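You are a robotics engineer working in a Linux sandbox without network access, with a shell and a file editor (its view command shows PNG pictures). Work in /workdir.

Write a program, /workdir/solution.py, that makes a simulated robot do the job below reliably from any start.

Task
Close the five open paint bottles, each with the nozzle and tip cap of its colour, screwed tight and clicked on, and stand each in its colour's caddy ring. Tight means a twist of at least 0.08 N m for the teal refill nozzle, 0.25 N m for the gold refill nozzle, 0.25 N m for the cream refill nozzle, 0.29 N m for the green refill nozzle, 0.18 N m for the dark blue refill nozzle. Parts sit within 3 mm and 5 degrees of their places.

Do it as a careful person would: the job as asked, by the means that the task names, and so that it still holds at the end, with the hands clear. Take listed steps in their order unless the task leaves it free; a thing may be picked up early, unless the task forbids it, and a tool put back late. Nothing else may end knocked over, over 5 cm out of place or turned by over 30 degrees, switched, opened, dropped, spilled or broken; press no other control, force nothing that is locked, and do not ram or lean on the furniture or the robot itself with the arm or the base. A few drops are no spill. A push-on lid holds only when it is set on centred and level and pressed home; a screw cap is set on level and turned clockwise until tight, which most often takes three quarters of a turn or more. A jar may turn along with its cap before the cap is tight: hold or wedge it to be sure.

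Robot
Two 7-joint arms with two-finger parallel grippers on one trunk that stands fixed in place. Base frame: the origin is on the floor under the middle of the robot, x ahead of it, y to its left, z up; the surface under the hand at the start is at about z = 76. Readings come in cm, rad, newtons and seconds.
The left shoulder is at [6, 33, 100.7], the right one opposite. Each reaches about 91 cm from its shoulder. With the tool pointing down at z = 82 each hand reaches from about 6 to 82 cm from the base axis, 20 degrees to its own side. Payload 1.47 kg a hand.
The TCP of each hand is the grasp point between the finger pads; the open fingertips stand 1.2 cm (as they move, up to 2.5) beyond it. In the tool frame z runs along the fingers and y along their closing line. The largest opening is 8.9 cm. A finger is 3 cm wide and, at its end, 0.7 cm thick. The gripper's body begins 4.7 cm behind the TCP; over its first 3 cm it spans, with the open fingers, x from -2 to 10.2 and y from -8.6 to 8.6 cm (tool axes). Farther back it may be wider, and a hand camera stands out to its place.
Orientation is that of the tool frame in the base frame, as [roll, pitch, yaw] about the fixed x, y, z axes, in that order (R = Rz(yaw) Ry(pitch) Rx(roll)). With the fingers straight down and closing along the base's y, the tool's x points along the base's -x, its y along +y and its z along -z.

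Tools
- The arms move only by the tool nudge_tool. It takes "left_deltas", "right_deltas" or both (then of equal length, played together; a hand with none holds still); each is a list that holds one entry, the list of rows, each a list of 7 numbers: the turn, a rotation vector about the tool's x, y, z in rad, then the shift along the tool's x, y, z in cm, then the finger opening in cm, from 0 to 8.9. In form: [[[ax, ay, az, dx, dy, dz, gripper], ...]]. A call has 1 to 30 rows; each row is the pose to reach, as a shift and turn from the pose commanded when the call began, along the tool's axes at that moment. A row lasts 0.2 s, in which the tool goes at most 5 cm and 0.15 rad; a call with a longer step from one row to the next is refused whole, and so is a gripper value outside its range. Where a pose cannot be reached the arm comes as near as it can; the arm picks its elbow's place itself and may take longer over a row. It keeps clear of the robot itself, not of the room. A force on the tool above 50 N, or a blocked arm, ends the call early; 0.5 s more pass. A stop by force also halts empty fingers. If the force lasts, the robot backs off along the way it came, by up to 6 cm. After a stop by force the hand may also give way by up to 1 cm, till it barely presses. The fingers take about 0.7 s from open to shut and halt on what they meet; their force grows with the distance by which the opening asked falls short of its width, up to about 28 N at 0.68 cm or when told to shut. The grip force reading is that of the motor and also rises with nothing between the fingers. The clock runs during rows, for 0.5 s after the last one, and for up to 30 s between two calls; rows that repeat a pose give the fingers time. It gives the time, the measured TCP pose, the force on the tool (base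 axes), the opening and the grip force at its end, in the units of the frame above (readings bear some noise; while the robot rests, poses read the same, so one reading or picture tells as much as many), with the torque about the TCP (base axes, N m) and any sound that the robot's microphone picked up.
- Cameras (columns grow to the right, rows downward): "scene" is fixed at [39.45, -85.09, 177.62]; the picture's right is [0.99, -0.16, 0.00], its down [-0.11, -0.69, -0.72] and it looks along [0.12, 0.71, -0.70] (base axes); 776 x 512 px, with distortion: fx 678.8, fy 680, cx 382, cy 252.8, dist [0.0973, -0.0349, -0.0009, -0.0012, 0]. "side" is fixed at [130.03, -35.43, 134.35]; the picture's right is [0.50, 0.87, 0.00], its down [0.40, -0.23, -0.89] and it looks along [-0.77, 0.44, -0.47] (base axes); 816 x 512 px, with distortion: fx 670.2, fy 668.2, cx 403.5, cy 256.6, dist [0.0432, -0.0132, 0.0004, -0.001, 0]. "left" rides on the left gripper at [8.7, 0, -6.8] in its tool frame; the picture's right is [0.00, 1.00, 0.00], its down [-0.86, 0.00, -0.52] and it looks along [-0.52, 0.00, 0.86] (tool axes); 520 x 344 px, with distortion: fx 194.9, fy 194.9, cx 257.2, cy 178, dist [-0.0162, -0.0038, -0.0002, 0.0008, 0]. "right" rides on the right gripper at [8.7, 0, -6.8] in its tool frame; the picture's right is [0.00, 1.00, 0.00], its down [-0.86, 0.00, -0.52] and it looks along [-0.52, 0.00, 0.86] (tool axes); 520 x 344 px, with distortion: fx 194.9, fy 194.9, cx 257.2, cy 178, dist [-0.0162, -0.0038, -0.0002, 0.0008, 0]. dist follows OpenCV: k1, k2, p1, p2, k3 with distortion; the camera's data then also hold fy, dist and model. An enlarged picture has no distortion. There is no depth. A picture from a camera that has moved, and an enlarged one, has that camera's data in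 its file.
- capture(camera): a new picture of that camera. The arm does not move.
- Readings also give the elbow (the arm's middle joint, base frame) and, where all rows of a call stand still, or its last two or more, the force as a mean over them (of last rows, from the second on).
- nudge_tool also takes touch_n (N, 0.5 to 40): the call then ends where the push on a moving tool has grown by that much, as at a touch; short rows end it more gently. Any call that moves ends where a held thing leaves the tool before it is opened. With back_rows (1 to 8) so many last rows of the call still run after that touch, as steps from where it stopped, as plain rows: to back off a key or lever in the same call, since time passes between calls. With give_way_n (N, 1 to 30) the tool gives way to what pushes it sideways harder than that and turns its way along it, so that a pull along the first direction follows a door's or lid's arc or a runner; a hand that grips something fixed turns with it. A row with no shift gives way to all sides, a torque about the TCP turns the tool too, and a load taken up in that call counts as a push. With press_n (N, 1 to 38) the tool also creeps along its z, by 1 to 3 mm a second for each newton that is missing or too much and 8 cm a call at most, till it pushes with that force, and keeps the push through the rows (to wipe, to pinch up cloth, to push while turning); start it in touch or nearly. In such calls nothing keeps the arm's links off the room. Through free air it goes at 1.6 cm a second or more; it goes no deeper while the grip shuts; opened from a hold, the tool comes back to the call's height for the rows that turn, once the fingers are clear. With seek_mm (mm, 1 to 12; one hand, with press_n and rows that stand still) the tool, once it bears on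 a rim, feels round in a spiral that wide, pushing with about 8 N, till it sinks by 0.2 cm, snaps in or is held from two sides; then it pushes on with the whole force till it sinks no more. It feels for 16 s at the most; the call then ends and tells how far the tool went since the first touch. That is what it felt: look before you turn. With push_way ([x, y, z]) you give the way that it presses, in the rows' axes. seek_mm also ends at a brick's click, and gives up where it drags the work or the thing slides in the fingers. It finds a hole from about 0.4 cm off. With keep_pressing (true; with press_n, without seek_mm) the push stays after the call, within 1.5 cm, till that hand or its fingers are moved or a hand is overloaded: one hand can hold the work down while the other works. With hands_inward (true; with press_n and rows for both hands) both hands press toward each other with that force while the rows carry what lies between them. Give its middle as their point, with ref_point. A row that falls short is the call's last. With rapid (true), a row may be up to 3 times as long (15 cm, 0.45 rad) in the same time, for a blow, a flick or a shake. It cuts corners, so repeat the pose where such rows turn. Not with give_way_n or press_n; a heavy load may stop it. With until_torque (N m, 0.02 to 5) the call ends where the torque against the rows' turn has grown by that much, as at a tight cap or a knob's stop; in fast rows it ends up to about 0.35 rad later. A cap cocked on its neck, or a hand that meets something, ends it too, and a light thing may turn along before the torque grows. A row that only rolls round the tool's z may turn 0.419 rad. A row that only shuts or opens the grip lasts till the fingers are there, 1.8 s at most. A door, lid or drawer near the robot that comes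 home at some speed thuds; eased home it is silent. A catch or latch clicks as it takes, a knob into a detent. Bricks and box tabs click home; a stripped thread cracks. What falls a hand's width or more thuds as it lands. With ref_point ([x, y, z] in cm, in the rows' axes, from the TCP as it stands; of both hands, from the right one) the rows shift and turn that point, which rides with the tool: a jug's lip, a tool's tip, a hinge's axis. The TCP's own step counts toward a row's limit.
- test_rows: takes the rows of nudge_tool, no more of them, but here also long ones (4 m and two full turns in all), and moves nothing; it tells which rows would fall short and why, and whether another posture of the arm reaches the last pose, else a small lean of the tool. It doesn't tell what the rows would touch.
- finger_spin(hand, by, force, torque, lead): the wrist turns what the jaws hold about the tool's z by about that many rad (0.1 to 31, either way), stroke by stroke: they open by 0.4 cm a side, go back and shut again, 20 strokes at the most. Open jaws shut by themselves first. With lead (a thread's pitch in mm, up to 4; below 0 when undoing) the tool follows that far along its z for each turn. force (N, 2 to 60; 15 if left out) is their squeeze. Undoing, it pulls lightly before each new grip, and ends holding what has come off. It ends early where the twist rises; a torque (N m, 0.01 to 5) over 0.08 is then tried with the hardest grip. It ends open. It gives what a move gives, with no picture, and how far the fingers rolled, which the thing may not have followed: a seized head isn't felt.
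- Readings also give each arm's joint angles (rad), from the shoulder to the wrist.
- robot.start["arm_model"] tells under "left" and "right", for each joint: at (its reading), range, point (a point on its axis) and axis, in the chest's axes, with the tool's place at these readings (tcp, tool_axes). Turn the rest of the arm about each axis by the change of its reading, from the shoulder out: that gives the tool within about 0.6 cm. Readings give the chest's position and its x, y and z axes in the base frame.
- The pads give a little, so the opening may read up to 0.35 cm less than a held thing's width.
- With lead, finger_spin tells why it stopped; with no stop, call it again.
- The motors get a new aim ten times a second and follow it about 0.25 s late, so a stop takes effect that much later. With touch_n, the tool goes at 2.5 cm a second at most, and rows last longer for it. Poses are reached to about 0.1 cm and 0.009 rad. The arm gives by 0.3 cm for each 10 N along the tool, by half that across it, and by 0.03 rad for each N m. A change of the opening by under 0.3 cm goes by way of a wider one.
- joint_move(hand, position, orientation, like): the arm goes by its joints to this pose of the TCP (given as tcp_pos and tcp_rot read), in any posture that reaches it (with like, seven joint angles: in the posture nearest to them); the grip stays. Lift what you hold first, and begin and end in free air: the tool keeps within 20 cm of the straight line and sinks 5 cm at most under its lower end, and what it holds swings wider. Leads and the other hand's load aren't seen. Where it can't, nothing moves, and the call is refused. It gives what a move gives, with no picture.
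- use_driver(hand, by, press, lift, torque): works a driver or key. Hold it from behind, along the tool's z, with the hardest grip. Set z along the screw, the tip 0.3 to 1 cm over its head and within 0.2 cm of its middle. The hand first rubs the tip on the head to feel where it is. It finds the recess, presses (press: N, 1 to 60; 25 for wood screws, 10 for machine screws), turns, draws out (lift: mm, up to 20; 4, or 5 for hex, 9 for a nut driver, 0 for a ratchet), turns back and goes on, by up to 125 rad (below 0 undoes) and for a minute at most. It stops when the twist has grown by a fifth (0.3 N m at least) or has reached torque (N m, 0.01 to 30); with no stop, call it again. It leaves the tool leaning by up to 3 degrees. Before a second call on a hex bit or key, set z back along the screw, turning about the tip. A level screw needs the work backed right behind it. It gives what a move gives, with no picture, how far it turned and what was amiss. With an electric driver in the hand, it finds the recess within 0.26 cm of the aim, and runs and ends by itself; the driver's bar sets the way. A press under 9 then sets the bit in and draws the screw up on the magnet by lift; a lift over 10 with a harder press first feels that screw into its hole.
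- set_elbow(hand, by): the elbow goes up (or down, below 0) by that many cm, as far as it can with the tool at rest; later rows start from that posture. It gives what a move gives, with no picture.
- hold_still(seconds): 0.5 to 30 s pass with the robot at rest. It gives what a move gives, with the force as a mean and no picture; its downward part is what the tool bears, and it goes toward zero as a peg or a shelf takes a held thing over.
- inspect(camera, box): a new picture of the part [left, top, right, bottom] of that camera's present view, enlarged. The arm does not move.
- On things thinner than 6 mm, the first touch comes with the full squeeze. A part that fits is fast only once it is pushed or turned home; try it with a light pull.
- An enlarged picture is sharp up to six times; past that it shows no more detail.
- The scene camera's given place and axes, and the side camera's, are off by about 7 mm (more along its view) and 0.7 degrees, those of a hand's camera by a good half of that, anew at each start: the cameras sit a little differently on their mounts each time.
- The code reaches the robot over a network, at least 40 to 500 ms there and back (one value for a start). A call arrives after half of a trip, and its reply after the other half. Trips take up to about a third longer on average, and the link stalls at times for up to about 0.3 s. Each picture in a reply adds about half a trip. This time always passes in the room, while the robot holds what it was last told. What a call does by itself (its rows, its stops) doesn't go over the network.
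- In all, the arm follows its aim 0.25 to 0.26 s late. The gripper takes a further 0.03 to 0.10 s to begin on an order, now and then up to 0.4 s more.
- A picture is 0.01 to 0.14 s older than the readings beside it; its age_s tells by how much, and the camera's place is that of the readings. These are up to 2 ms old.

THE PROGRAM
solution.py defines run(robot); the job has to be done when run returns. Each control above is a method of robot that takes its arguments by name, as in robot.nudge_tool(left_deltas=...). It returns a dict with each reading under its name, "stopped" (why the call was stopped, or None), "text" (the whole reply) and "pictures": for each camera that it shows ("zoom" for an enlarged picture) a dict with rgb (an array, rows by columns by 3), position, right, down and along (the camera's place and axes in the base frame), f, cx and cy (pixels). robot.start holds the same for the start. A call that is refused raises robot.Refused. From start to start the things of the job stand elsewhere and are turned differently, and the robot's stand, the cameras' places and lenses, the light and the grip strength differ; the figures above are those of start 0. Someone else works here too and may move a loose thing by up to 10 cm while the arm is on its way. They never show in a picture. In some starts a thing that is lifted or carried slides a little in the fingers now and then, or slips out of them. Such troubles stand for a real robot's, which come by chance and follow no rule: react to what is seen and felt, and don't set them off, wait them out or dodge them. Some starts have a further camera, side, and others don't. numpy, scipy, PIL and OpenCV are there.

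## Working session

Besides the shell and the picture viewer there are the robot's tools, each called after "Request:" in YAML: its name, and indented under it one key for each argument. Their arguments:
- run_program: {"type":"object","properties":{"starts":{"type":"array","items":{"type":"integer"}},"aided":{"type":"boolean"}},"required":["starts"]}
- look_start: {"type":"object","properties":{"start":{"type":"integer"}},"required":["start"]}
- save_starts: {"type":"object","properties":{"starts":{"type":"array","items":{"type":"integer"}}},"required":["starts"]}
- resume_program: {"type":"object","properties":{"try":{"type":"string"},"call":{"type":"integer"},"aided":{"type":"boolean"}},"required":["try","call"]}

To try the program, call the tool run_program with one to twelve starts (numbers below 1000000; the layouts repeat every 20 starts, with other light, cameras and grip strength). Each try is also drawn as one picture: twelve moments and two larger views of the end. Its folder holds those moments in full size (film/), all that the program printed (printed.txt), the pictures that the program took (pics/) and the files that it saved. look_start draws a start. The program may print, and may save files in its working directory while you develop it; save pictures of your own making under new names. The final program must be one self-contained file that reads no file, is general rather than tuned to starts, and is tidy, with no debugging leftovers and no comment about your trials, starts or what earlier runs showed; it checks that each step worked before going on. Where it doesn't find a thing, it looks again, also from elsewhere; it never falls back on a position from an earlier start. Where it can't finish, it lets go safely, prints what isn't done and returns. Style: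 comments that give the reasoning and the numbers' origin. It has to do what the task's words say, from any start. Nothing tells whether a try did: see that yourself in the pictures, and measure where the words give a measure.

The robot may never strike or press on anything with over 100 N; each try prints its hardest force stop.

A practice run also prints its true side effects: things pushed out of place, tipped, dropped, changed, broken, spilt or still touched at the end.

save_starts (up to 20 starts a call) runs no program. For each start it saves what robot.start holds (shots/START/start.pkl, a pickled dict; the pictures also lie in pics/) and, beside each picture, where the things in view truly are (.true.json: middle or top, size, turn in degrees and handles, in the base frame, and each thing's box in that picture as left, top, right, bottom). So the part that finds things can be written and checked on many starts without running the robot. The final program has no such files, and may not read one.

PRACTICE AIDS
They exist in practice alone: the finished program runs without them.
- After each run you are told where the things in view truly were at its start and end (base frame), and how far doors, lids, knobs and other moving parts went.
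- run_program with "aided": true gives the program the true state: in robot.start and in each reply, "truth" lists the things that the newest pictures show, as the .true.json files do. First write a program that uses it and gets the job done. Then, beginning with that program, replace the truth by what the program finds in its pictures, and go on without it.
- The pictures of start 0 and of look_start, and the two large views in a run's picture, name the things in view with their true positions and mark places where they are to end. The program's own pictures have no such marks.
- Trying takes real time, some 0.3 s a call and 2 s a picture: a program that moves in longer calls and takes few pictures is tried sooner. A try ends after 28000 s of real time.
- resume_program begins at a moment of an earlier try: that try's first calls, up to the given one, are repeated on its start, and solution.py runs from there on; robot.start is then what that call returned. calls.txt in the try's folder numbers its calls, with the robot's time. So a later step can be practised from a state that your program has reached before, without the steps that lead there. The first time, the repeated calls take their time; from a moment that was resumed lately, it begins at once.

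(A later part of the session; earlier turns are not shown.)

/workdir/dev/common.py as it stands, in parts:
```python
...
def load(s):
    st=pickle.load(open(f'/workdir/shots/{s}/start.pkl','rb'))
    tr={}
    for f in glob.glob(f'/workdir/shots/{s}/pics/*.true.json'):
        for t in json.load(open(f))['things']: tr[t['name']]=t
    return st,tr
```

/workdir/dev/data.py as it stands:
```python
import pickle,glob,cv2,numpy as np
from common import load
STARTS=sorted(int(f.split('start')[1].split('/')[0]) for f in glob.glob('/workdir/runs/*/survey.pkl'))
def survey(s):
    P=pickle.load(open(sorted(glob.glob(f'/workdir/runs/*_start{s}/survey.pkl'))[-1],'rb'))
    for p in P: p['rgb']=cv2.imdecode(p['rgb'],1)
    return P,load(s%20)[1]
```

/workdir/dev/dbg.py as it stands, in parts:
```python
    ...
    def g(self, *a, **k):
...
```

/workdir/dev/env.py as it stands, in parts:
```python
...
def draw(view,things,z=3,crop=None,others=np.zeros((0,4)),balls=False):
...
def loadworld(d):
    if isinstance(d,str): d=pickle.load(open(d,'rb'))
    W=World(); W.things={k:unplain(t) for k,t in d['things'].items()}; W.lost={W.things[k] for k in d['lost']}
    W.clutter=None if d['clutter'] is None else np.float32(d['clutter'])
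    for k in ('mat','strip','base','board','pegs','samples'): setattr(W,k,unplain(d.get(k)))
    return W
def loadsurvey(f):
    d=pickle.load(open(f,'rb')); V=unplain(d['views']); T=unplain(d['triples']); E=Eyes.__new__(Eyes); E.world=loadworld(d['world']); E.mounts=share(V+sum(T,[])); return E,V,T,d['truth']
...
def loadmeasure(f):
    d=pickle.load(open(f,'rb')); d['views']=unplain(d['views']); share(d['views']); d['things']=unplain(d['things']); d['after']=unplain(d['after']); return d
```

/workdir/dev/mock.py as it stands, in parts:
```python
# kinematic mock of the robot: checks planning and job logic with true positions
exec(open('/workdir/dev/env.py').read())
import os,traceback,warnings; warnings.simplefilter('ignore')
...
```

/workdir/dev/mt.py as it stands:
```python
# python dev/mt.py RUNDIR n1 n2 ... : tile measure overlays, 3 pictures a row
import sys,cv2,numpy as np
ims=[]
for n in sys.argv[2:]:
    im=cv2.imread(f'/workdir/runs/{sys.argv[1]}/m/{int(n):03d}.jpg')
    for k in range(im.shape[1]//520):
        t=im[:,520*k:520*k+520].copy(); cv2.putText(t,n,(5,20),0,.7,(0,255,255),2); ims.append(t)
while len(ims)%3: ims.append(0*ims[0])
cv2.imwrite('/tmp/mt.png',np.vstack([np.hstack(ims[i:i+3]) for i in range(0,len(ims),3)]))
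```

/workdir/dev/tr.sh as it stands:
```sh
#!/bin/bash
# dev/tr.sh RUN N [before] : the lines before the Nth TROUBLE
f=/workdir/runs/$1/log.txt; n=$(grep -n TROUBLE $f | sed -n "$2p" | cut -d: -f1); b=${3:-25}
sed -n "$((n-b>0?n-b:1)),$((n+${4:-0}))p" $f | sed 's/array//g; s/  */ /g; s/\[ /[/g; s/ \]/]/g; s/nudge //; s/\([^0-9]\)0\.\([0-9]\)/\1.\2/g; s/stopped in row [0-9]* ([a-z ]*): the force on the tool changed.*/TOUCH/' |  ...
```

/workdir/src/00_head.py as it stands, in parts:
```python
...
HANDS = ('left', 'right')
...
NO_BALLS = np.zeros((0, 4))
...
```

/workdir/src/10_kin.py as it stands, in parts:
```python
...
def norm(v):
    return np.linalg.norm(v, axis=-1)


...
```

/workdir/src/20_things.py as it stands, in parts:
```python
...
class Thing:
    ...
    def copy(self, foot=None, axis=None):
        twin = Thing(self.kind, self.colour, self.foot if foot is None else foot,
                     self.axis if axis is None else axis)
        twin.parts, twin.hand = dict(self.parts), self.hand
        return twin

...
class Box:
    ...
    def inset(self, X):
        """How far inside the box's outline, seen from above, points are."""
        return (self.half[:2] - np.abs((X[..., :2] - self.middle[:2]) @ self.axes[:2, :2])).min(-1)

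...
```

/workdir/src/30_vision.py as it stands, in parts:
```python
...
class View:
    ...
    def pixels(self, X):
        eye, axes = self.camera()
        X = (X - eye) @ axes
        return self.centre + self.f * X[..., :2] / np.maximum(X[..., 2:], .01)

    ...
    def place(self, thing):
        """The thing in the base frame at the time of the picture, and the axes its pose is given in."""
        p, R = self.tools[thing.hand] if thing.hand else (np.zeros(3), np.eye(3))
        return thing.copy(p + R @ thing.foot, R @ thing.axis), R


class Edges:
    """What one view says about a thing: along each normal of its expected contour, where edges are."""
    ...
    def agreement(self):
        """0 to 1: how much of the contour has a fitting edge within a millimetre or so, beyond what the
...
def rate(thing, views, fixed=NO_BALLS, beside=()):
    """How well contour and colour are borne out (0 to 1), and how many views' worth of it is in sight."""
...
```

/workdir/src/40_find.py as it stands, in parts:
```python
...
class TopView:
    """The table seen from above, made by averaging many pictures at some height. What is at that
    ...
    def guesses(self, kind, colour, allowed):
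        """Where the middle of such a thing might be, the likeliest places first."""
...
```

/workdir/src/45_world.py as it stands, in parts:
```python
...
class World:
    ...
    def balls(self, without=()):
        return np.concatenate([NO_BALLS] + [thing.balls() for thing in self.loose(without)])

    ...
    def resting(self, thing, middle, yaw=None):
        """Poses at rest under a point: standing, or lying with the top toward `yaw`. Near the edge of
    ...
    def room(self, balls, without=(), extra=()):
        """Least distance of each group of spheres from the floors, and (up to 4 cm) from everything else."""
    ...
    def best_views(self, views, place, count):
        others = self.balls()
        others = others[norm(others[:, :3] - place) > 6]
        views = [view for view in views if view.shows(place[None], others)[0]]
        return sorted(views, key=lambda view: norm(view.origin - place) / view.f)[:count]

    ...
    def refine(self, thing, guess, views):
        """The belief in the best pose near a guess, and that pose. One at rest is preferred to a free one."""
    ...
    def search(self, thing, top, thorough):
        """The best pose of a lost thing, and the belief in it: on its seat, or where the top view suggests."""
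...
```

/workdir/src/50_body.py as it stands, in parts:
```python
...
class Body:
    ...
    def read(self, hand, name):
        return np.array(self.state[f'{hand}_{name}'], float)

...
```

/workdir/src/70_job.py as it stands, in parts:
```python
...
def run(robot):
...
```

```bash
cd /workdir; grep -h 'green cap' runs/014_start210/log.txt | grep -E '\] b |LOST' | cut -c1-120; echo; dev/tr.sh 014_start201 1 9; grep -h 'green nozzle' runs/014_start201/log.txt | grep -E '\] b |LOST' | cut -c1-120| head -3; echo; dev/tr.sh 014_start214 1 9;  grep -h 'teal nozzle' runs/014_start214/log.txt | grep -E '\] b |LOST' | cut -c1-120| head -3;  dev/tr.sh 014_start209 2 45 | grep '^ *#' | cut -c1-150 | sed -n '1,14p'; python dev/mt.py 014_start209 104 105 106 107 108
```

```text
    green cap [ 48.17 -14.53  76.82] b 1.88 err [0.07 0.07 0.02] tilt 0.0/0 age 0
    green cap [ 55.08 -17.94  77.46] b 1.79 err [0.11 0.08 0.06] tilt 90.1/88 age 0
    green cap [47.86  2.45 76.91] b 1.01 err [0.06 0.05 0.11] tilt 0.0/180 age 0
    green cap [47.78  2.46 76.89] b 1.05 err [-0.02  0.06  0.09] tilt 0.0/180 age 0
    green cap [47.84  2.45 76.89] b 0.99 err [0.04 0.05 0.09] tilt 0.0/180 age 0
    green cap [47.84  2.43 76.9 ] b 0.96 err [0.04 0.03 0.1 ] tilt 0.0/180 age 0
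    green cap [47.82  2.45 76.86] b 1.07 err [0.02 0.05 0.06] tilt 0.0/180 age 0

 > clasp green nozzle (871)
 #209 t372 r 1r [0. 0. 0. 0. 0. 0. 4.26] -> [24.26 -44.26 111.92] F [.2, .2, -.4] T .02 g 4.27 q7 -.141 
 # off commanded [.19 -.08 -.08]
 #210 t376 joint r -> [55.44 -9.41 100.] F [.3, -.1, 1.1] T -.01 g 4.27 q7 -2.754 
 #211 t377 r 6r [0. 0. 0. 0. 0. 12.38 4.26] -> [55.39 -9.42 87.58] F [.1, -.1, -.7] T .01 g 4.27 q7 -2.67 
 M19 green nozzle moved [-.12 .23 -.07] turn .0 rate .71/1.0 err [-.07 .16 0.] tilt .0/0 age 0
 #213 t379 r 2r [-0. -0. 0. .06 .19 1. 4.26] -> [55.18 -9.33 86.6] F [.4, -.2, .3] T .01 g 4.27 q7 -2.66 
 #214 t382 r 13r [-0. 0. -0. -.02 0. 7. 4.26] {'touch_n': 4} -> [55.23 -9.22 79.58] F [.0, -.2, -1.4] T .0 g 4.27 q7 -2.599 
 #215 t384 r 1r [0. 0. 0. 0. 0. 0. 0.] -> [55.24 -9.23 79.6] F [.1, .8, .0] T -.02 g .01 q7 -2.599 
 TROUBLE the fingers did not close on the green nozzle
    green nozzle [55.35 -9.47 76.87] b 1.65 err [ 0.05 -0.07  0.07] tilt 0.0/0 age 0
    green nozzle [ 52.1  -13.44  76.89] b 1.82 err [-0.   -0.04  0.09] tilt 0.0/0 age 0
    green nozzle [ 52.13 -13.53  76.92] b 1.73 err [ 0.03 -0.13  0.12] tilt 0.0/0 age 0

 > take teal nozzle (1738)
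 > clasp teal nozzle (1738)
 #498 t938 r 1r [0. 0. 0. 0. 0. 0. 4.26] -> [24.01 -44. 112.05] F [.2, .1, .5] T -.02 g 4.26 q7 -.173 
 #499 t942 joint r -> [62.84 -22.22 100.03] F [-.9, .0, .3] T .01 g 4.26 q7 -2.656 
 #500 t944 r 6r [0. 0. 0. -0. 0. 12.4 4.26] -> [62.75 -22.29 87.58] F [.6, -1.1, -.4] T .0 g 4.26 q7 -2.569 
 M63 teal nozzle moved [.32 -.02 -.04] turn .0 rate .73/1.0 err [-.58 .2 .01] tilt .0/0 age 0
 #502 t945 r 2r [0. -0. 0. -.32 -.15 1.01 4.26] -> [63.09 -22.4 86.52] F [-.5, .4, -.8] T .0 g 4.26 q7 -2.569 
 #503 t949 r 13r [-0. -0. 0. -0. .01 6.98 4.26] {'touch_n': 4} -> [63.07 -22.38 79.61] F [-.5, -.3, .4] T -.02 g 4.26 q7 -2.527 
 #504 t950 r 1r [0. 0. 0. 0. 0. 0. 0.] -> [63.08 -22.38 79.61] F [.9, -.1, -.3] T -.03 g .0 q7 -2.527 
 TROUBLE the fingers did not close on the teal nozzle
    teal nozzle [ 62.69 -22.28  76.86] b 1.94 err [-0.01  0.02  0.06] tilt 0.0/0 age 0
    teal nozzle [ 70.49 -23.74  76.83] b 2.01 err [-0.01  0.06  0.03] tilt 0.0/0 age 0
 #832 t1608 l 5r [0. 0. 0. -0. -0. -1.2 0.] -> [45.1 5.51 79.85] F [.0, -1.0, -.3] T -.02 g 1.19 q7 -2.112 
 #833 t1609 l 3r [0. 0. 0. 0. 0. -1.5 0.] {'touch_n': 8} -> [45.01 5.57 81.33] F [.9, -.3, -.3] T .01 g 1.19 q7 -2.14 
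 #835 t1611 l 4r [0. -0. 0. .04 .03 -6.61 0.] -> [44.98 5.41 87.87] F [.2, .8, .8] T -.02 g 1.19 q7 -2.265 
 #836 t1613 l 6r [-0. -0. .07 .43 9.86 -8.82 0.] -> [43.77 15.22 96.84] F [-.3, -.1, -.1] T .0 g 1.19 q7 -2.913 
 # off commanded [-.16 -.14 .11]
 #837 t1615 l 5r [-0. 0. 0. -9.11 -4.17 .07 0.] -> [53.01 11.02 96.84] F [.2, -.2, .1] T -.01 g 1.19 q7 -2.515 
 #838 t1620 r 21r [.44 -.8 .94 19.07 -51.01 10.42 6.88] -> [57.29 -.85 101.58] F [.1, .1, .4] T -.04 g 6.84 q7 1.363 
 #841 t1623 l 5r [0. -.06 -0. -.08 -.03 1.81 0.] -> [53.11 11.12 94.96] F [.0, -.2, .8] T .02 g 1.19 q7 -2.503 
 #844 t1625 l 2r [0. -.04 -0. -.1 -.04 .15 0.] -> [53.27 11.16 94.77] F [.0, -.7, .4] T .01 g 1.19 q7 -2.501 
 #845 t1626 l 22r [0. 0. 0. .25 -0. 2.59 0.] {'touch_n': 3} -> [53.32 10.99 94.72] F [.2, .3, 1.1] T -.03 g 1.19 q7 -2.494 TOUCH
 # off commanded [.09 -.09 2.52]
 #846 t1628 l 6r [0. 0. 0. -.16 -0. -1.68 0.] -> [53.29 11.11 96.32] F [.0, -.4, .4] T -.02 g 1.19 q7 -2.52 
 #849 t1630 l 5r [-0. -.03 0. .07 .06 1.53 0.] -> [53.38 11.12 94.84] F [.0, .3, -.1] T .03 g 1.19 q7 -2.499 
 #852 t1632 l 2r [-0. -0. 0. -.02 .01 .04 0.] -> [53.38 11.1 94.85] F [.0, .0, -.1] T -.03 g 1.19 q7 -2.499 
```

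View /tmp/mt.png

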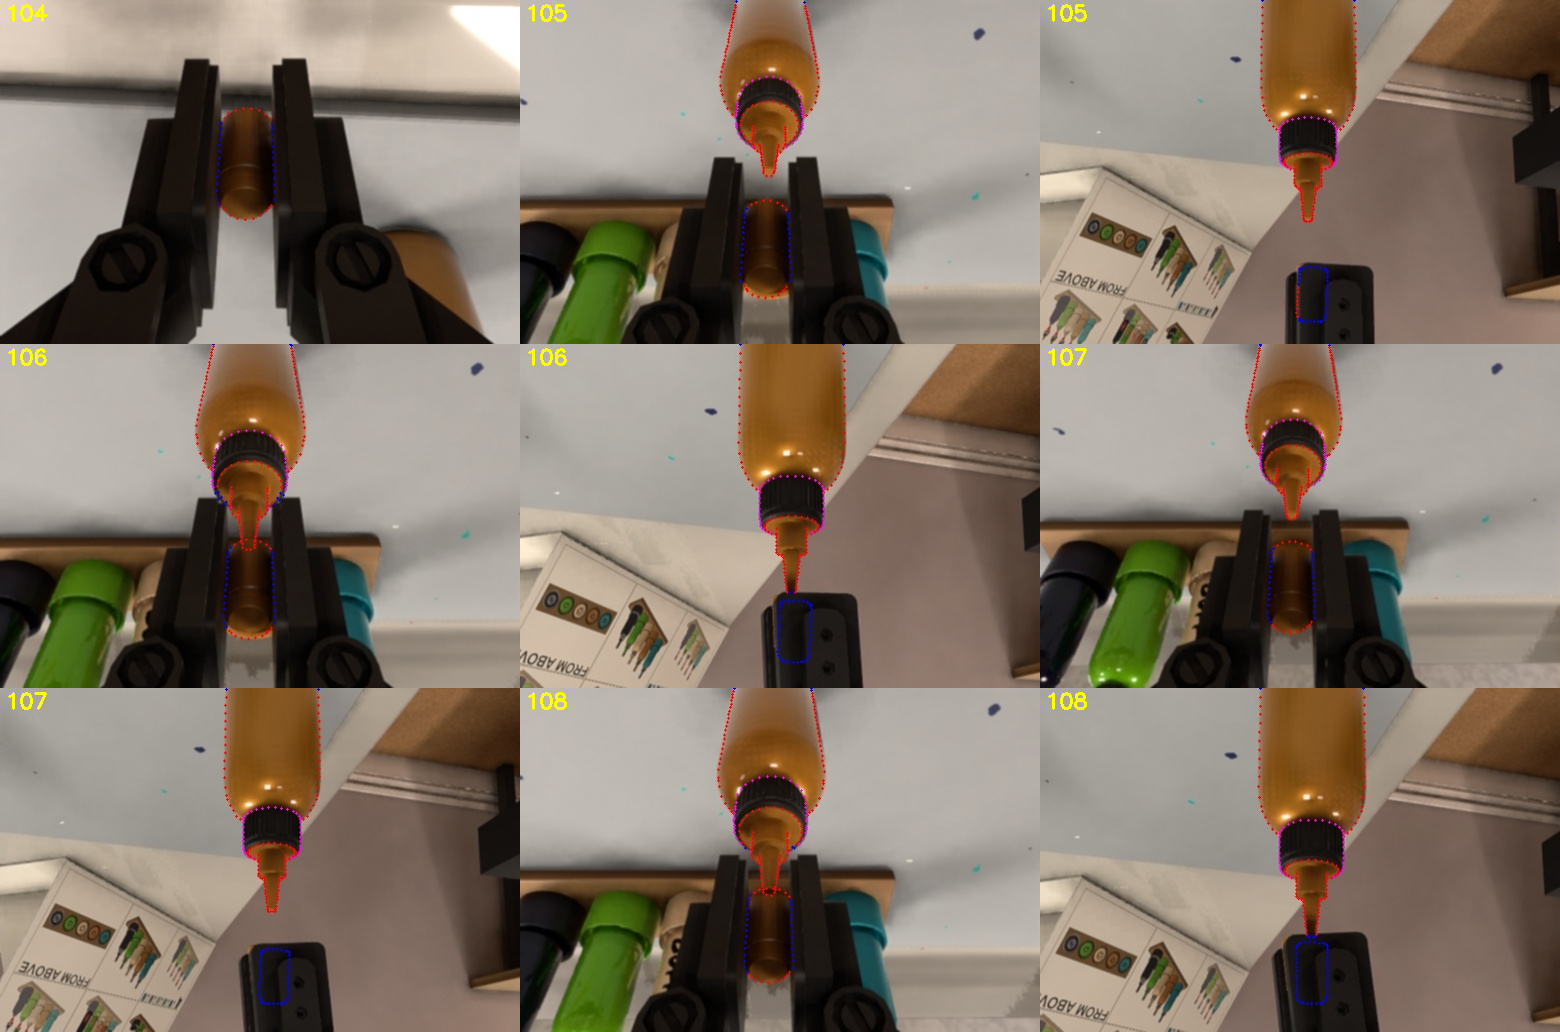

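```bash
cd /workdir; export W=150; echo ==202; dev/tr.sh 014_start202 1 9 4;  grep -h 'teal cap' runs/014_start202/log.txt | grep -E '\] b |LOST' | cut -c1-120| head -4; dev/tr.sh 014_start202 2 60 | grep -E '^ M.* cap|grasp' | head -5;  dev/tr.sh 014_start202 6 6 3; grep -hE 'cream nozzle|gold nozzle' runs/014_start202/log.txt | grep -E '\] b |LOST' | cut -c1-120; echo ==212; dev/tr.sh 014_start212 1 12 14
```

```text
==202
 #284 t482 r 1r [0. 0. 0. 0. 0. 0. 0.] -> [40.44 -9.96 79.9] F [.3, .4, -.3] T -.01 g 1.24 q7 -2.487 
 grasp right cost 2.0 lean 15 dip 15 h 3.0
 #285 t483 r 5r [0. 0. 0. .31 -0. -1.16 0.] -> [40.47 -9.83 81.1] F [.5, .2, .4] T -.03 g 1.24 q7 -2.501 
 > back_out right (981)
 #286 t485 r 5r [0. 0. 0. 0. 0. -3. 0.] {'touch_n': 8} -> [41.22 -9.89 83.9] F [-1.0, -.6, .3] T .02 g 1.24 q7 -2.538 
 M28 teal cap moved [-.03 .1 -.07] turn 1.4 rate .50/.7 err [.01 -.03 .01] tilt 1.4/1 age 0
 grasp right cost 2.0 lean 15 dip 15 h 3.0
 > carry right teal cap 3.6 2.92 (986)
 #288 t489 r 14r [-.27 -.02 1.07 8.75 20.71 -11.24 0.] -> [35.11 8.23 95.63] F [-1.1, 1.2, .9] T .0 g .03 q7 -1.388 stopped in row 13 (right hand): th
 TROUBLE the teal cap slipped in the fingers
> recover (991)
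 > park left (991)
 #289 t490 r 1r [0. 0. 0. 0. 0. 0. 1.73] -> [35.32 8.1 95.58] F [.6, -.3, .6] T -.02 g 1.68 q7 -1.386 
 # off commanded [.21 -.13 -.05]
    teal cap [ 40.9  -10.11  76.8 ] b 1.81 err [-0.1  -0.11 -0.  ] tilt 0.0/0 age 0
    teal cap [47.58  5.24 77.46] b 1.84 err [-0.2  -0.11  0.06] tilt 89.8/90 age 0
    teal cap [59.68 33.31 77.43] b 1.66 err [-0.1   0.05  0.04] tilt 89.7/88 age 0
    teal cap [59.69 33.31 77.42] b 1.63 err [-0.08  0.04  0.02] tilt 90.0/88 age 0
 M29 teal cap moved [-.1 .16 -.02] turn .5 rate .93/1.0 err [-.31 .05 .04] tilt 89.7/90 age 0
 grasp left cost 2.4 lean 90 dip 0 h 1.5
 M30 teal cap moved [-.03 .07 -0.] turn .1 rate .81/.7 err [-.22 .13 -.05] tilt 89.8/90 age 0
 grasp left cost 2.4 lean 90 dip 0 h 1.5
 M31 teal cap moved [.01 -0. .01] turn 1.0 rate .83/.7 .72/.5 err [-.27 .08 .12] tilt 1.2/180 age 0
 > back_out right (1568)
 #535 t842 r 3r [0. 0. 0. -0. 0. -1.5 0.] {'touch_n': 8} -> [63.43 -14.74 82.38] F [.4, .1, -.3] T .01 g 2.47 q7 -.559 
 M42 cream nozzle moved [-.01 .1 -.21] turn 1.8 rate .20/.8 err [0. -.25 .13] tilt 1.9/2 age 0
 grasp right cost 1.7 lean 0 dip 0 h 2.7
 > carry right cream nozzle 2.7 4.26 (1571)
 #537 t845 r 12r [-0. .03 -.68 4.94 -25.68 -11.31 0.] -> [51.43 -3.21 89.63] F [-1.0, .3, 1.0] T .0 g .0 q7 -.737 stopped in row 9 (right hand): the h
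 TROUBLE the cream nozzle slipped in the fingers
> recover (1575)
 > park left (1575)
 #538 t846 r 1r [0. 0. 0. 0. 0. 0. 1.7] -> [51.58 -3.28 89.62] F [.1, 1.3, .0] T .0 g 1.66 q7 -.731 
    gold nozzle [78.37 49.59 77.64] b 0.64 err [ 1.16 66.65  0.01] tilt 110.5/111 age 0
    cream nozzle [ 63.42 -14.83  76.82] b 1.47 err [ 0.02 -0.13  0.02] tilt 0.0/0 age 0
    gold nozzle LOST
    cream nozzle [ 63.41 -14.81  76.86] b 1.77 err [ 0.01 -0.11  0.06] tilt 0.0/0 age 0
    gold nozzle [77.79 50.01 77.63] b 0.58 err [ 0.38 66.79  0.01] tilt 110.2/111 age 0
    cream nozzle [ 63.41 -14.82  76.84] b 1.54 err [ 0.01 -0.12  0.04] tilt 0.0/0 age 0
    gold nozzle LOST
    cream nozzle [ 60.8  -12.49  76.82] b 1.55 err [-0.1  -0.09  0.02] tilt 0.0/0 age 0
    gold nozzle LOST
==212
 > clasp green nozzle (1162)
 #343 t607 r 1r [0. 0. 0. 0. 0. 0. 4.26] -> [24. -43.9 111.85] F [-.2, -.5, -.4] T .01 g 4.22 q7 -.202 
 #344 t611 r 17r [-.38 .18 -1.32 8.4 -7.42 13.15 4.26] -> [34.27 -39.32 98.79] F [-.8, .1, -.2] T .03 g 4.22 q7 -.963 
 #345 t615 r 17r [-.26 -.33 -1.33 10.32 1.3 13.8 4.26] -> [44.52 -34.66 85.6] F [.3, .1, .3] T .03 g 4.22 q7 -.911 
 M37 green nozzle moved [.08 .09 -.03] turn .0 rate .80/1.0 err [-.07 -.03 -.01] tilt .0/0 age 0
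 #347 t616 r 2r [0. -0. 0. -.03 .06 1.02 4.26] -> [45.07 -35.21 84.93] F [-.1, -.5, .4] T .01 g 4.22 q7 -.864 
 #348 t620 r 13r [-0. 0. -0. 0. .01 7. 4.26] {'touch_n': 4} -> [48.67 -38.64 79.99] F [-.1, -.8, .2] T -.01 g 4.22 q7 -.637 
 #349 t621 r 1r [0. 0. 0. 0. 0. 0. 0.] -> [48.68 -38.52 79.99] F [.0, -.7, .1] T .0 g 2.44 q7 -.637 
 grasp right cost 2.9 lean -45 dip 45 h 3.1
 #350 t623 r 5r [0. 0. 0. -.85 -0. -.85 0.] -> [48.73 -38.65 81.18] F [-.8, -.1, .0] T -.03 g 2.39 q7 -.686 
 > back_out right (1182)
 #351 t625 r 5r [0. 0. 0. 0. 0. -3. 0.] {'touch_n': 8} -> [47.24 -37.08 83.32] F [-.6, -.5, .1] T .01 g 1.33 q7 -.773 
 TROUBLE the green nozzle slipped in the fingers
> recover (1185)
 > park left (1185)
 > rescue right (1185)
 > back_out right (1185)
 #352 t626 r 3r [0. 0. 0. 0. -0. -1.5 0.] {'touch_n': 8} -> [46.36 -36.39 84.36] F [.4, -.6, .5] T .01 g 1.33 q7 -.829 
 > set_down right green nozzle 3.13 (1187)
 > carry right green nozzle 2.5 3.13 (1187)
 #353 t628 r 4r [-.17 -0. -.17 3.09 7.03 -.46 0.] -> [49.38 -29.54 82.45] F [-.7, .4, -.5] T .0 g 1.33 q7 -.74 
 M38 green nozzle moved [.03 .07 .11] turn .7 rate .09/.7 err [.46 -.25 1.12] tilt .8/2 age 0
 #355 t630 r 6r [-0. -.01 -0. 1.23 -.06 1.12 0.] {'touch_n': 4} -> [49.37 -29.57 81.23] F [-.2, -.5, .6] T .01 g 1.33 q7 -.681 TOUCH
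 # off commanded [.06 .01 .41]
 TROUBLE the green nozzle did not come down on the mat
> survey (1194)
 > park left (1194)
```

```bash
cd /workdir; export W=150; dev/tr.sh 014_start210 6 65 | grep -E '^ M.* cap|grasp' | head -5; python - <<'E'
import cv2,numpy as np,sys
exec(open('/workdir/dev/env.py').read())
ims=[]
import re
def m(run,n):
    d=loadmeasure(f'/workdir/runs/{run}/m/{n:03d}.pkl')
    for v in d['views'][:2]:
        t=v.place(d['after'][0])[0]; c=v.pixels(t.middle); im=cv2.getRectSubPix(v.rgb,(200,200),tuple(map(float,c))); im=cv2.resize(im,None,fx=1.8,fy=1.8,interpolation=cv2.INTER_CUBIC)
        f=(v.pixels(t.foot)-c+100)*1.8; cv2.circle(im,tuple(np.int32(f).tolist()),2,(255,0,0),-1); cv2.putText(im,f'{run[-3:]} {n}',(5,20),0,.6,(255,255,0),2); ims.append(im)
for n in (29,30,31): m('014_start202',n)
for n in (10,11,12): m('014_start210',n)
L=open('/workdir/runs/014_start210/log.txt').read(); ns=[int(x) for x in re.findall(r'M(\d+) dark blue cap',L)]
for n in ns[:3]: m('014_start210',n)
cv2.imwrite('/tmp/a.png',np.vstack([np.hstack(ims[i:i+4]) for i in range(0,12,4)])[...,::-1])
E
```

```text
 M26 dark blue cap moved [.09 .2 -.03] turn 1.4 rate .63/.8 err [.19 .22 -0.] tilt 89.2/88 age 0
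 grasp right cost 3.5 lean 60 dip 29 h 1.6
 M27 dark blue cap moved [-.24 .21 .16] turn 3.5 rate .56/.6 err [.28 -.02 -.07] tilt 92.6/89 age 0
 grasp right cost 3.5 lean 60 dip 29 h 1.6
 M28 dark blue cap moved [.13 -.07 -.2] turn 2.1 rate .28/.7 .55/.7 err [.11 -.06 .05] tilt 2.1/178 age 0
```

View /tmp/a.png

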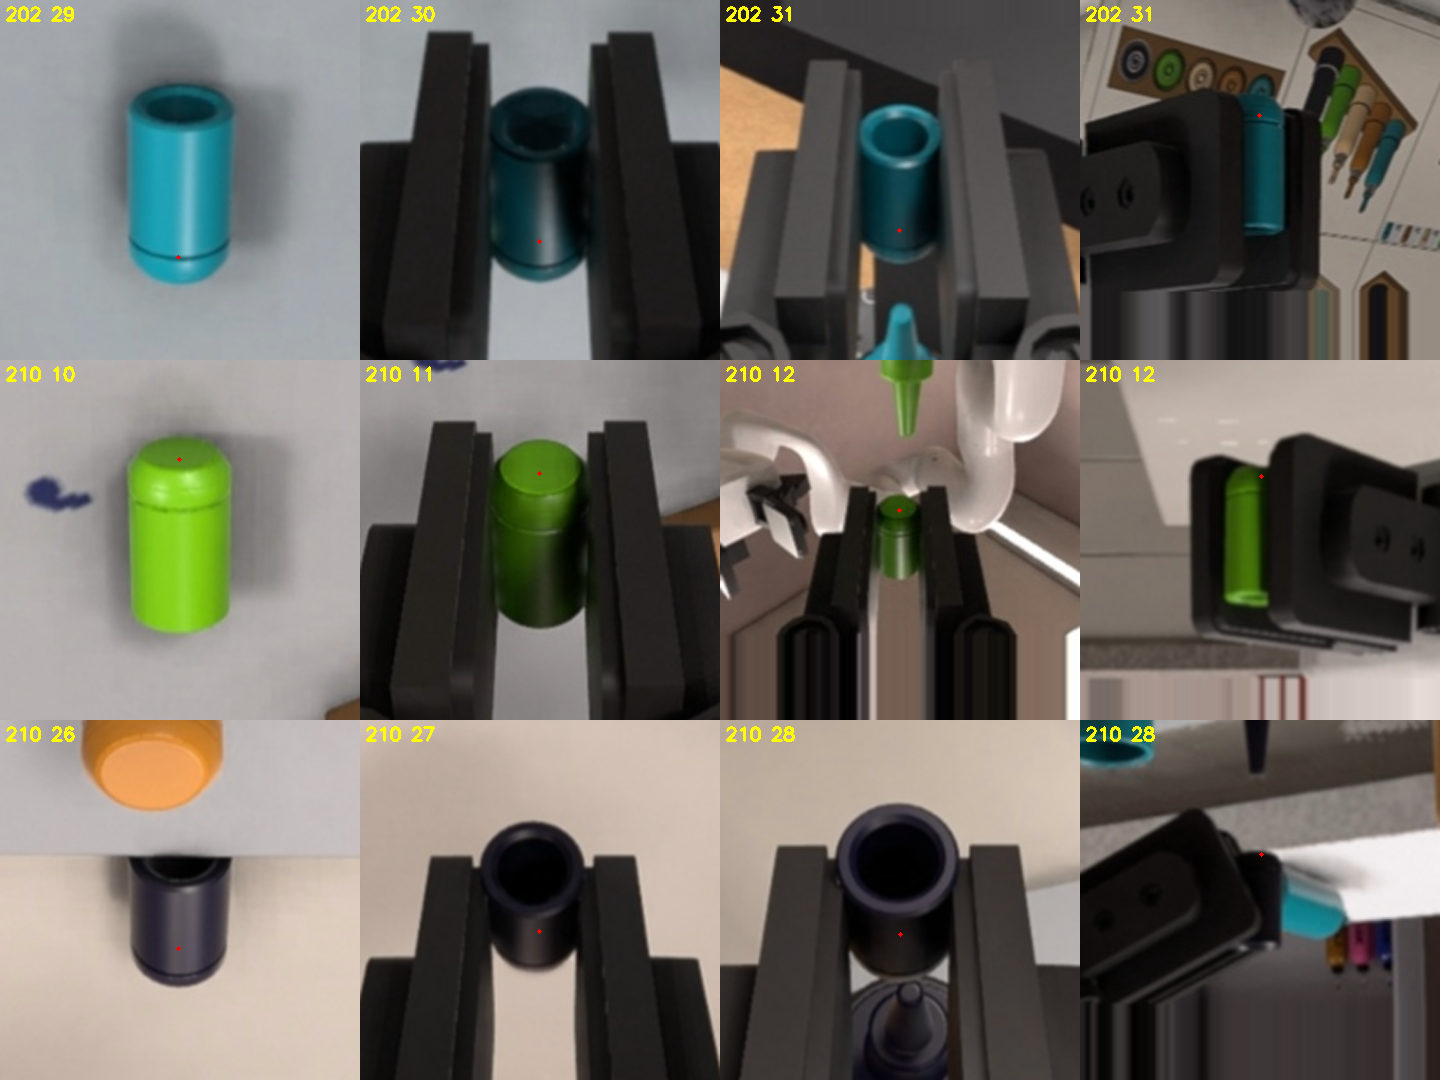

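```bash
cd /workdir; export OMP_NUM_THREADS=1 OPENBLAS_NUM_THREADS=1; ls runs/014_start202/*.pkl; cat >> dev/env.py <<'E'
def afterworld(run,n):
    """eyes/world/views as they stood after survey n"""
    E,V,T,tr=loadsurvey(f'/workdir/runs/{run}/survey{n}.pkl'); d=pickle.load(open(f'/workdir/runs/{run}/world{n}.pkl','rb')); E.world=W=loadworld(d)
    for h,m in zip(HANDS,d['mounts']): E.mounts[h].value=m
    for v in V: v.walls=W.walls+W.floors
    return E,W,V,T,tr
def crops(V,c,things=(),n=8,z=5,size=(380,300),per=4,others=NO_BALLS):
    ims=[]
    for v in V[:n]:
        im=draw(v,things,z,others=others); ims.append(cv2.getRectSubPix(im,size,tuple(map(float,(v.pixels(np.array(c,float))+.5)*z))))
    while len(ims)%per: ims.append(0*ims[0])
    return np.vstack([np.hstack(ims[i:i+per]) for i in range(0,len(ims),per)])[...,::-1]
E
python - <<'E'
exec(open('/workdir/dev/env.py').read())
E,W,V,T,tr=afterworld('014_start202',83); c=np.array([75.7,-15.8,76.9]); print(W.board.middle,W.board.half,W.board.axes[:,0], W.board.inset(c))
vs=W.best_views(V,c,12); print(len(vs))
top=TopView(V); g=top.guesses('nozzle','gold',lambda p:np.ones(len(p),bool)); print(g[:14,:2].T, np.flatnonzero(norm(g-c)<3))
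cv2.imwrite('/tmp/a.png',crops(vs,c,z=4))
E
```

```text
runs/014_start202/survey374.pkl
runs/014_start202/survey506.pkl
runs/014_start202/survey623.pkl
runs/014_start202/survey83.pkl
runs/014_start202/survey835.pkl
runs/014_start202/world374.pkl
runs/014_start202/world506.pkl
runs/014_start202/world623.pkl
runs/014_start202/world83.pkl
runs/014_start202/world835.pkl
[89.9   3.1  82.67] [15.   54.65  1.65] [1. 0. 0.] 0.7651548746712411
8
[[ 56.5  51.4  74.2  74.5  65.8  67.   77.2  76.6  48.4  62.5  47.8  68.5  76.9  75.4]
 [-29.7  -8.7 -15.6  49.8 -63.9 -63.9  51.3  48.9  53.4  21.   63.9  47.1 -31.2 -63.9]] [2]
```

View /tmp/a.png

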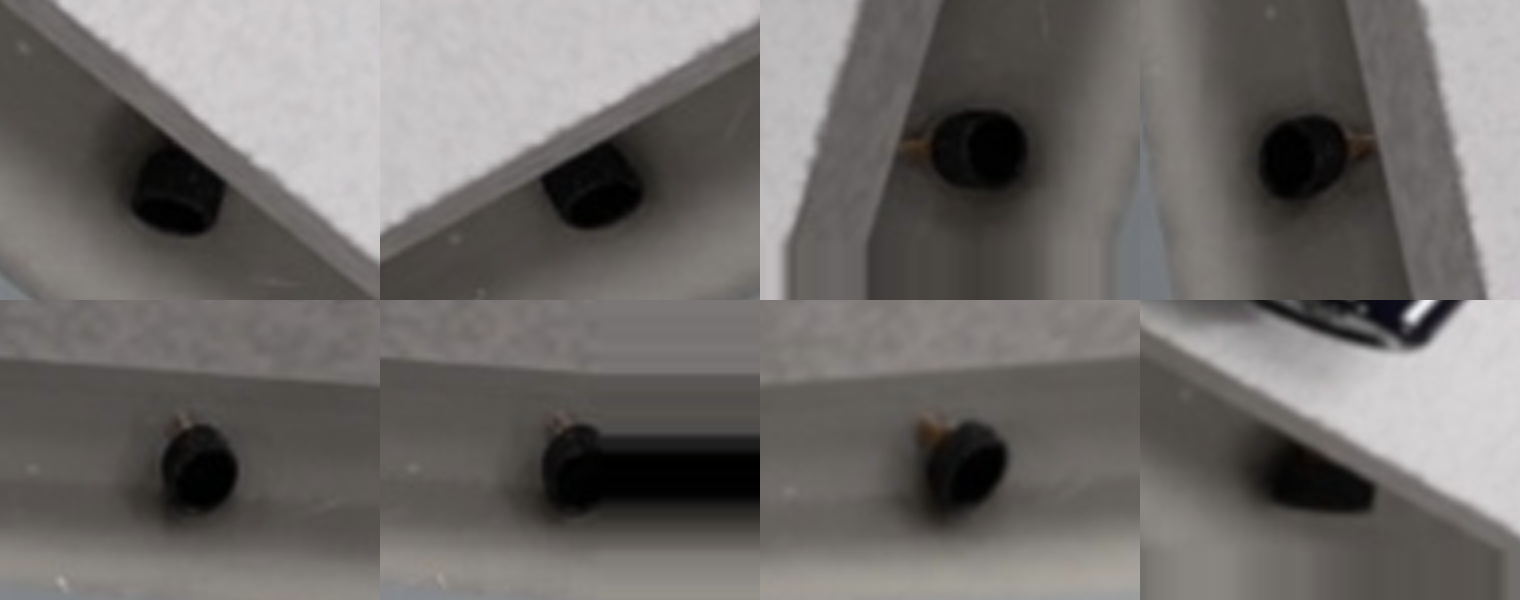

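```bash
cd /workdir; export OMP_NUM_THREADS=1 OPENBLAS_NUM_THREADS=1; cat > /tmp/t6.py <<'E'
exec(open('/workdir/dev/env.py').read())
E,W,V,T,tr=afterworld('014_start202',83); c=np.array([75.7,-15.8,76.9]); t=W.things['nozzle','gold']; false=t.copy(); W.lost.add(t)
b,p=W.refine(t,W.resting(t,c,.35)[0],V); print('%.2f'%b,p.middle,p.axis, W.room(p.balls()))
vs=W.best_views(V,c,10); print([ '%.2f/%.1f'%rate(p,[v],W.balls([t])) for v in vs]); print(['%.2f'%Edges(p,v,0,NO_BALLS).agreement() for v in vs])
top=TopView(V); b2,p2=W.search(t,top,True); print(b2,p2.middle,p2.axis)
vs2=W.best_views(V,false.middle,4)
cv2.imwrite('/tmp/a.png',np.vstack([crops(vs,c,[p],z=5),crops(vs2,false.middle,[false],n=4,z=4)]))
E
python /tmp/t6.py
```

```text
0.49 [ 75.72 -15.89  76.89] [ 0.93  0.14 -0.35] (np.float64(0.02422982276600294), np.float64(2.524029973345608))
['0.51/0.6', '0.33/0.6', '0.07/1.0', '0.07/1.0', '0.08/1.0', '0.04/0.8', '0.05/1.0', '0.23/0.6']
['0.63', '0.41', '0.46', '0.43', '0.53', '0.27', '0.32', '0.29']
0.8249002115446795 [ 77.54 -33.16  77.09] [ 0.75 -0.59 -0.3 ]
```

View /tmp/a.png

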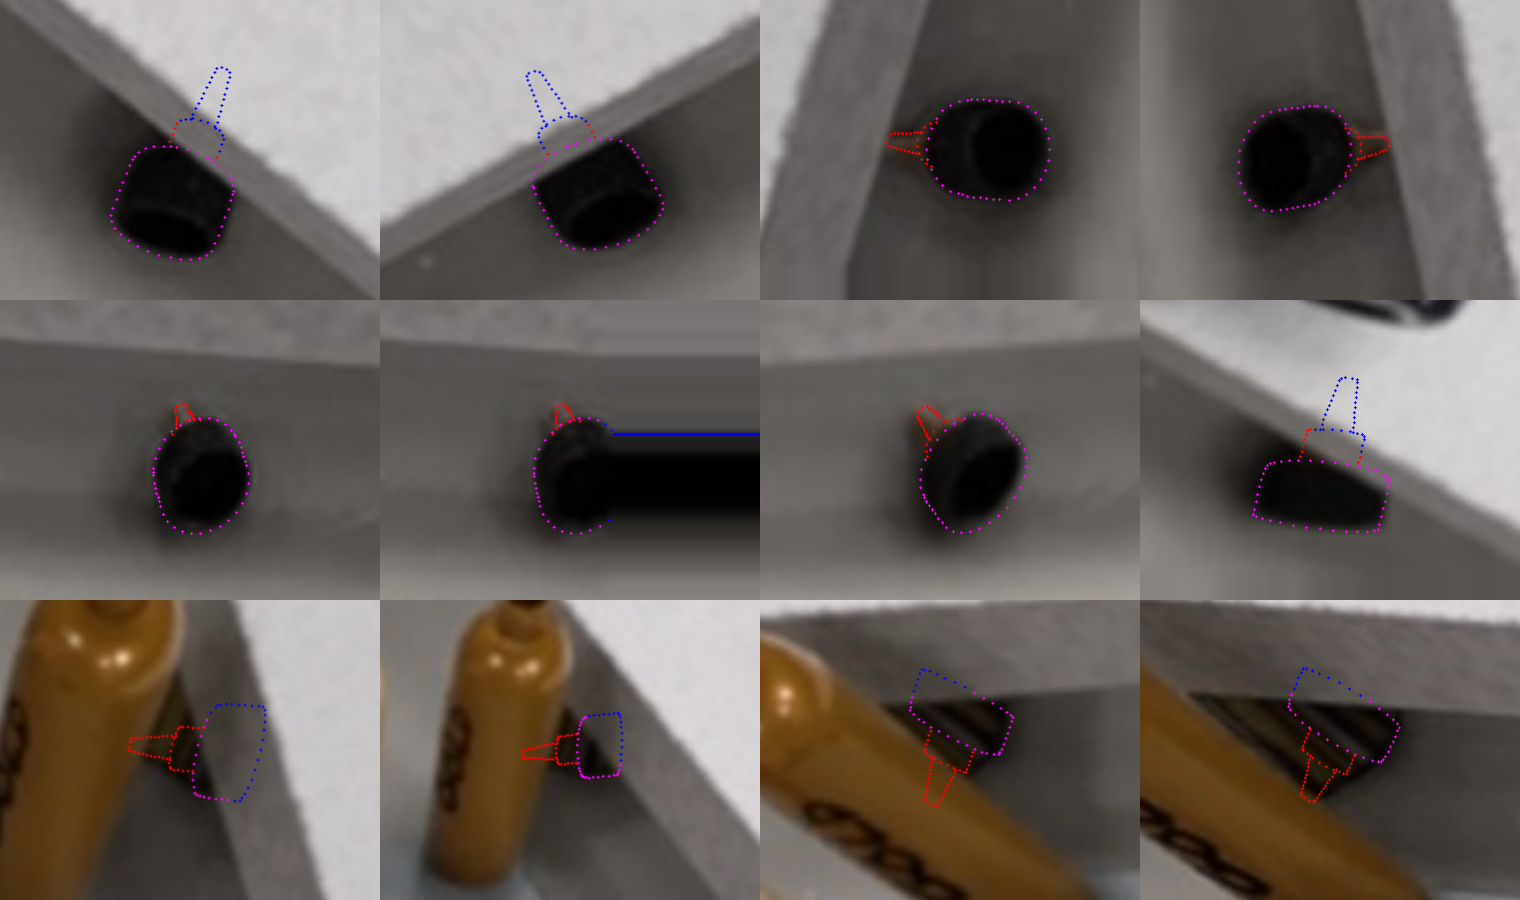

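```bash
cd /workdir; export W=160; echo ==210; dev/tr.sh 014_start210 11 30 1; echo ==201; dev/tr.sh 014_start201 2 14
```

```text
==210
 #718 t1213 r 6r [-0. -0. 0. -11.68 .08 -4.62 6.88] -> [56.13 26.37 99.76] F [-.1, .1, .8] T .01 g 6.86 q7 1.272 
 #719 t1220 r 29r [-.94 .92 -1.4 17.64 7.34 -75.99 6.88] -> [23.95 -44.07 112.08] F [.2, -.1, .3] T .03 g 6.86 q7 -.056 
 > fit_on teal cap (2270)
 > take teal cap (2272)
 > clasp teal cap (2272)
 #720 t1223 l 1r [0. 0. 0. 0. 0. 0. 2.92] -> [23.92 44.3 111.91] F [.2, -.2, .5] T .02 g 2.93 q7 -.164 
 #721 t1225 joint l -> [47.34 19.5 105.24] F [.0, .3, -.7] T .01 g 2.93 q7 .953 
 #722 t1228 joint l -> [37.31 -19.44 94.01] F [1.0, .3, -.7] T .04 g 2.93 q7 2.056 
 #723 t1230 l 6r [0. 0. 0. -2.85 6.73 9.87 2.92] -> [42.39 -27.99 86.82] F [-.4, .4, -.5] T -.01 g 2.93 q7 2.187 
 M43 teal cap moved [-.03 -.22 .02] turn .0 rate .94/1.0 err [.03 -.18 .02] tilt .0/0 age 0
 #725 t1231 l 2r [0. -0. 0. -.07 -.05 1.05 2.92] -> [42.27 -28.61 86.04] F [-.5, .1, -.9] T -.01 g 2.93 q7 2.192 
 #726 t1235 l 13r [0. -0. 0. .01 -.01 7.01 2.92] {'touch_n': 4} -> [41.54 -32.08 79.99] F [-.4, -.3, -.5] T .0 g 2.93 q7 2.21 
 #727 t1237 l 1r [0. 0. 0. 0. 0. 0. 0.] -> [41.53 -32. 79.94] F [1.5, -.3, .4] T .0 g 1.23 q7 2.199 
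 grasp left cost 3.2 lean -30 dip 30 h 3.2
 #728 t1238 l 5r [0. 0. 0. -.6 -0. -1.04 0.] -> [41.54 -32.06 81.14] F [-.7, .6, .2] T .0 g 1.23 q7 2.206 
 > back_out left (2295)
 #729 t1241 l 5r [0. 0. 0. -0. .01 -3. 0.] {'touch_n': 8} -> [41.89 -30.58 83.76] F [.7, -.7, .2] T -.05 g 1.23 q7 2.194 
 M44 teal cap moved [-.19 -.03 .09] turn .1 rate .45/.5 err [.01 -.35 -.07] tilt .2/1 age 0
 grasp left cost 3.2 lean -30 dip 30 h 3.2
 > carry left teal cap 3.6 2.92 (2300)
 #731 t1243 l 3r [0. 0. 0. -2.11 .03 -3.67 0.] -> [41.95 -30.6 87.93] F [.6, -.3, -.2] T .0 g 1.23 q7 2.217 
 #732 t1248 l 25r [-.1 -0. -.18 51.98 3.1 -40.37 0.] -> [58.17 32.66 96.82] F [.6, -.4, -.6] T .0 g 1.23 q7 1.216 
 # off commanded [-.01 .07 -.41]
 > watch right (2313)
 #733 t1252 joint r -> [57.67 -27.32 103.58] F [-.9, .4, .2] T -.01 g 6.86 q7 -1.293 
 #734 t1254 joint r -> [60.36 -.63 95.55] F [-.8, .7, -.2] T -.01 g 6.86 q7 -1.918 
 #735 t1256 joint r -> [52.04 21.44 101.26] F [.3, .5, .5] T -.01 g 6.86 q7 -2.52 
 > line_up left (2325)
 M45 teal cap moved [.07 -.04 -.12] turn .5 rate .29/.7 .18/.4 err [.09 -.23 -.01] tilt .4/1 age 0
 M45 teal bottle moved [0. 0. 0.] turn .0 rate .00/.8 .00/.8 err [60.45 -1.7 80.68] tilt .0/90 age 0
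 TROUBLE the teal bottle is not where it should be
> recover (2328)
==201
 M83 gold cap moved [-.01 -.01 -.03] turn .7 rate .38/.6 .00/.0 .38/.6 .00/.0 err [.15 .23 -.02] tilt .7/14 age 0
 M83 gold bottle moved [-.04 .03 .03] turn .1 rate .52/.8 .59/.8 .55/.9 .62/.8 err [.17 -.07 .02] tilt .0/0 age 0
 #715 t1329 l 2r [-0. -.01 -0. .04 .06 .04 0.] -> [50.17 8.96 95.36] F [-5.7, 3.8, 6.1] T -.03 g 1.22 q7 -2.705 
 #716 t1330 l 22r [0. 0. 0. -.59 -0. 2.53 0.] {'touch_n': 3} -> [50.12 9.1 95.31] F [-1.5, .0, .4] T .01 g 1.22 q7 -2.674 TOUCH
 # off commanded [-.05 .06 2.69]
 #717 t1332 l 5r [0. 0. 0. .36 -0. -1.43 0.] -> [50.26 9.01 96.83] F [-.8, -.4, -.8] T -.03 g 1.22 q7 -2.681 
 > line_up left (2329)
 M84 gold cap moved [-.05 -.01 .02] turn .3 rate .30/.6 .00/.0 err [.25 .27 -.12] tilt .2/15 age 0
 M84 gold bottle moved [-.01 -.02 -.03] turn .0 rate .52/1.0 .62/.8 err [.16 -.09 -.01] tilt .0/0 age 0
 #720 t1334 l 5r [-0. .01 -0. -.42 -.01 1.57 0.] -> [50.21 8.98 95.32] F [-2.0, 1.4, 2.4] T -.01 g 1.22 q7 -2.672 
 M85 gold cap moved [.05 0. .04] turn 1.5 rate .33/.6 .00/.0 .34/.6 .00/.0 err [.15 .23 -.18] tilt 1.9/14 age 0
 M85 gold bottle moved [-0. -.01 .01] turn .0 rate .46/.8 .60/.8 .52/1.0 .63/.8 err [.15 -.09 -0.] tilt .0/0 age 0
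 #723 t1336 l 2r [0. .03 0. -.08 .04 -.02 0.] -> [50.23 8.95 95.37] F [-4.6, 1.8, 4.4] T -.04 g 1.22 q7 -2.606 
 #724 t1338 l 22r [0. 0. 0. -.69 -.01 2.51 0.] {'touch_n': 3} -> [50.16 8.98 95.07] F [-1.1, .9, .7] T -.04 g 1.22 q7 -2.541 TOUCH
 TROUBLE the left arm fell short
```

```bash
cd /workdir; export W=170; dev/tr.sh 014_start210 11 52 | head -23; grep -n 'heard' runs/014_start210/log.txt | sed 's/->.*heard/heard/' | cut -c1-110; ls runs/014_start210/film; ls runs/014_start210/pics | wc -l; sed -n '715,740p' runs/014_start210/calls.txt | cut -c1-150 | head -5
```

```text
 #702 t1187 l 19r [0. 0. 4.67 0. 0. 0. 0.] {'press_n': 4, 'until_torque': .06} -> [58.09 32.1 90.61] F [-.2, -.6, .5] T -.1 g 2.46 q7 -1.983 stopped in row 19 (left hand)
 # off commanded [.08 -.16 -.33]
 > tighten left .08 -.03 (2217)
 #703 t1188 l 2r [0. 0. .05 0. 0. 0. 0.] -> [58.04 32.17 90.61] F [.1, -.1, -.1] T .07 g 2.46 q7 -2.026 
 #704 t1190 l 2r [0. 0. .05 0. 0. 0. 0.] -> [58.07 32.13 90.61] F [.0, .0, .5] T .09 g 2.46 q7 -2.072 
 #705 t1191 l 2r [0. 0. .05 0. 0. 0. 0.] -> [58.07 32.15 90.61] F [.5, .1, .7] T .13 g 2.46 q7 -2.121 
 #706 t1192 l 2r [0. 0. .05 0. 0. 0. 0.] -> [58.05 32.16 90.61] F [-.1, .9, .0] T .11 g 2.46 q7 -2.171 
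 #707 t1193 l 2r [0. 0. .05 0. 0. 0. 0.] -> [58.05 32.16 90.61] F [.6, -.5, .2] T .12 g 2.46 q7 -2.22 
 #708 t1194 l 2r [0. 0. .05 0. 0. 0. 0.] -> [58.07 32.16 90.65] F [1.1, 1.1, .3] T .35 g 2.46 q7 -2.26 
 #709 t1195 l 2r [0. 0. .05 0. 0. 0. 0.] -> [58.06 32.13 90.61] F [-.6, 1.3, .0] T .47 g 2.46 q7 -2.306 
 #710 t1197 l 1r [0. 0. 0. 0. 0. 0. 3.66] -> [58.06 32.13 90.61] F [.7, -.9, .3] T .04 g 3.58 q7 -2.314 
 #711 t1198 l 4r [0. 0. 0. .02 -.02 -6. 3.66] -> [58.05 32.16 96.61] F [.2, .3, .1] T -.01 g 3.58 q7 -2.335 
 #713 t1201 l 7r [-0. -0. -2.2 -0. -0. -0. 3.66] -> [58.05 32.14 96.61] F [-.1, .1, -.6] T .0 g 3.58 q7 -.162 
 M42 teal nozzle moved [.15 .09 .15] turn .9 rate .57/1.0 .58/1.0 err [.16 -.09 .15] tilt .5/0 age 0
 > park left (2246)
 #715 t1206 l 16r [0. 0. -.5 -35.78 -4.97 -15.41 3.66] -> [23.89 44.31 111.91] F [.2, -.4, .3] T -.02 g 3.58 q7 -.164 
 # off commanded [-.06 .21 -.07]
 > let_go right 6.880000000000001 (2253)
 #716 t1207 r 1r [0. 0. 0. 0. 0. 0. 6.88] -> [57.86 31.54 85.1] F [-.2, .0, -.2] T -.01 g 6.86 q7 1.103 
 > back_out right (2256)
 #717 t1211 r 9r [0. 0. 0. 0. 0. -6. 6.88] {'touch_n': 8} -> [56.02 26.31 87.32] F [-.1, -1.3, .4] T -.01 g 6.86 q7 1.0 heard: thud, thud
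 > park right (2261)
 #718 t1213 r 6r [-0. -0. 0. -11.68 .08 -4.62 6.88] -> [56.13 26.37 99.76] F [-.1, .1, .8] T .01 g 6.86 q7 1.272 
297:   #283 t480 nudge r 1r [0.   0.   0.   0.   0.   0.   3.03]  heard: thud
528:  #482 t822 nudge r 5r [ 0.    0.    0.    0.    0.   -3.    2.95] {'touch_n': 8} heard: thud
746:   #717 t1211 nudge r 9r [ 0.    0.    0.    0.    0.   -6.    6.88] {'touch_n': 8} heard: thud, thud
1050:   #1004 t1737 nudge r 16r [0.   0.   0.   0.82 0.   0.89 0.  ] {'touch_n': 9} heard: snap
00_0s.png
01_50s.png
02_86s.png
03_178s.png
04_281s.png
05_409s.png
06_643s.png
07_837s.png
08_1085s.png
09_1338s.png
10_1582s.png
11_1963s.png
944
715 1205.8 s nudge_tool
716 1207.3 s nudge_tool
717 1210.8 s nudge_tool
718 1213.0 s nudge_tool
719 1219.5 s nudge_tool
```

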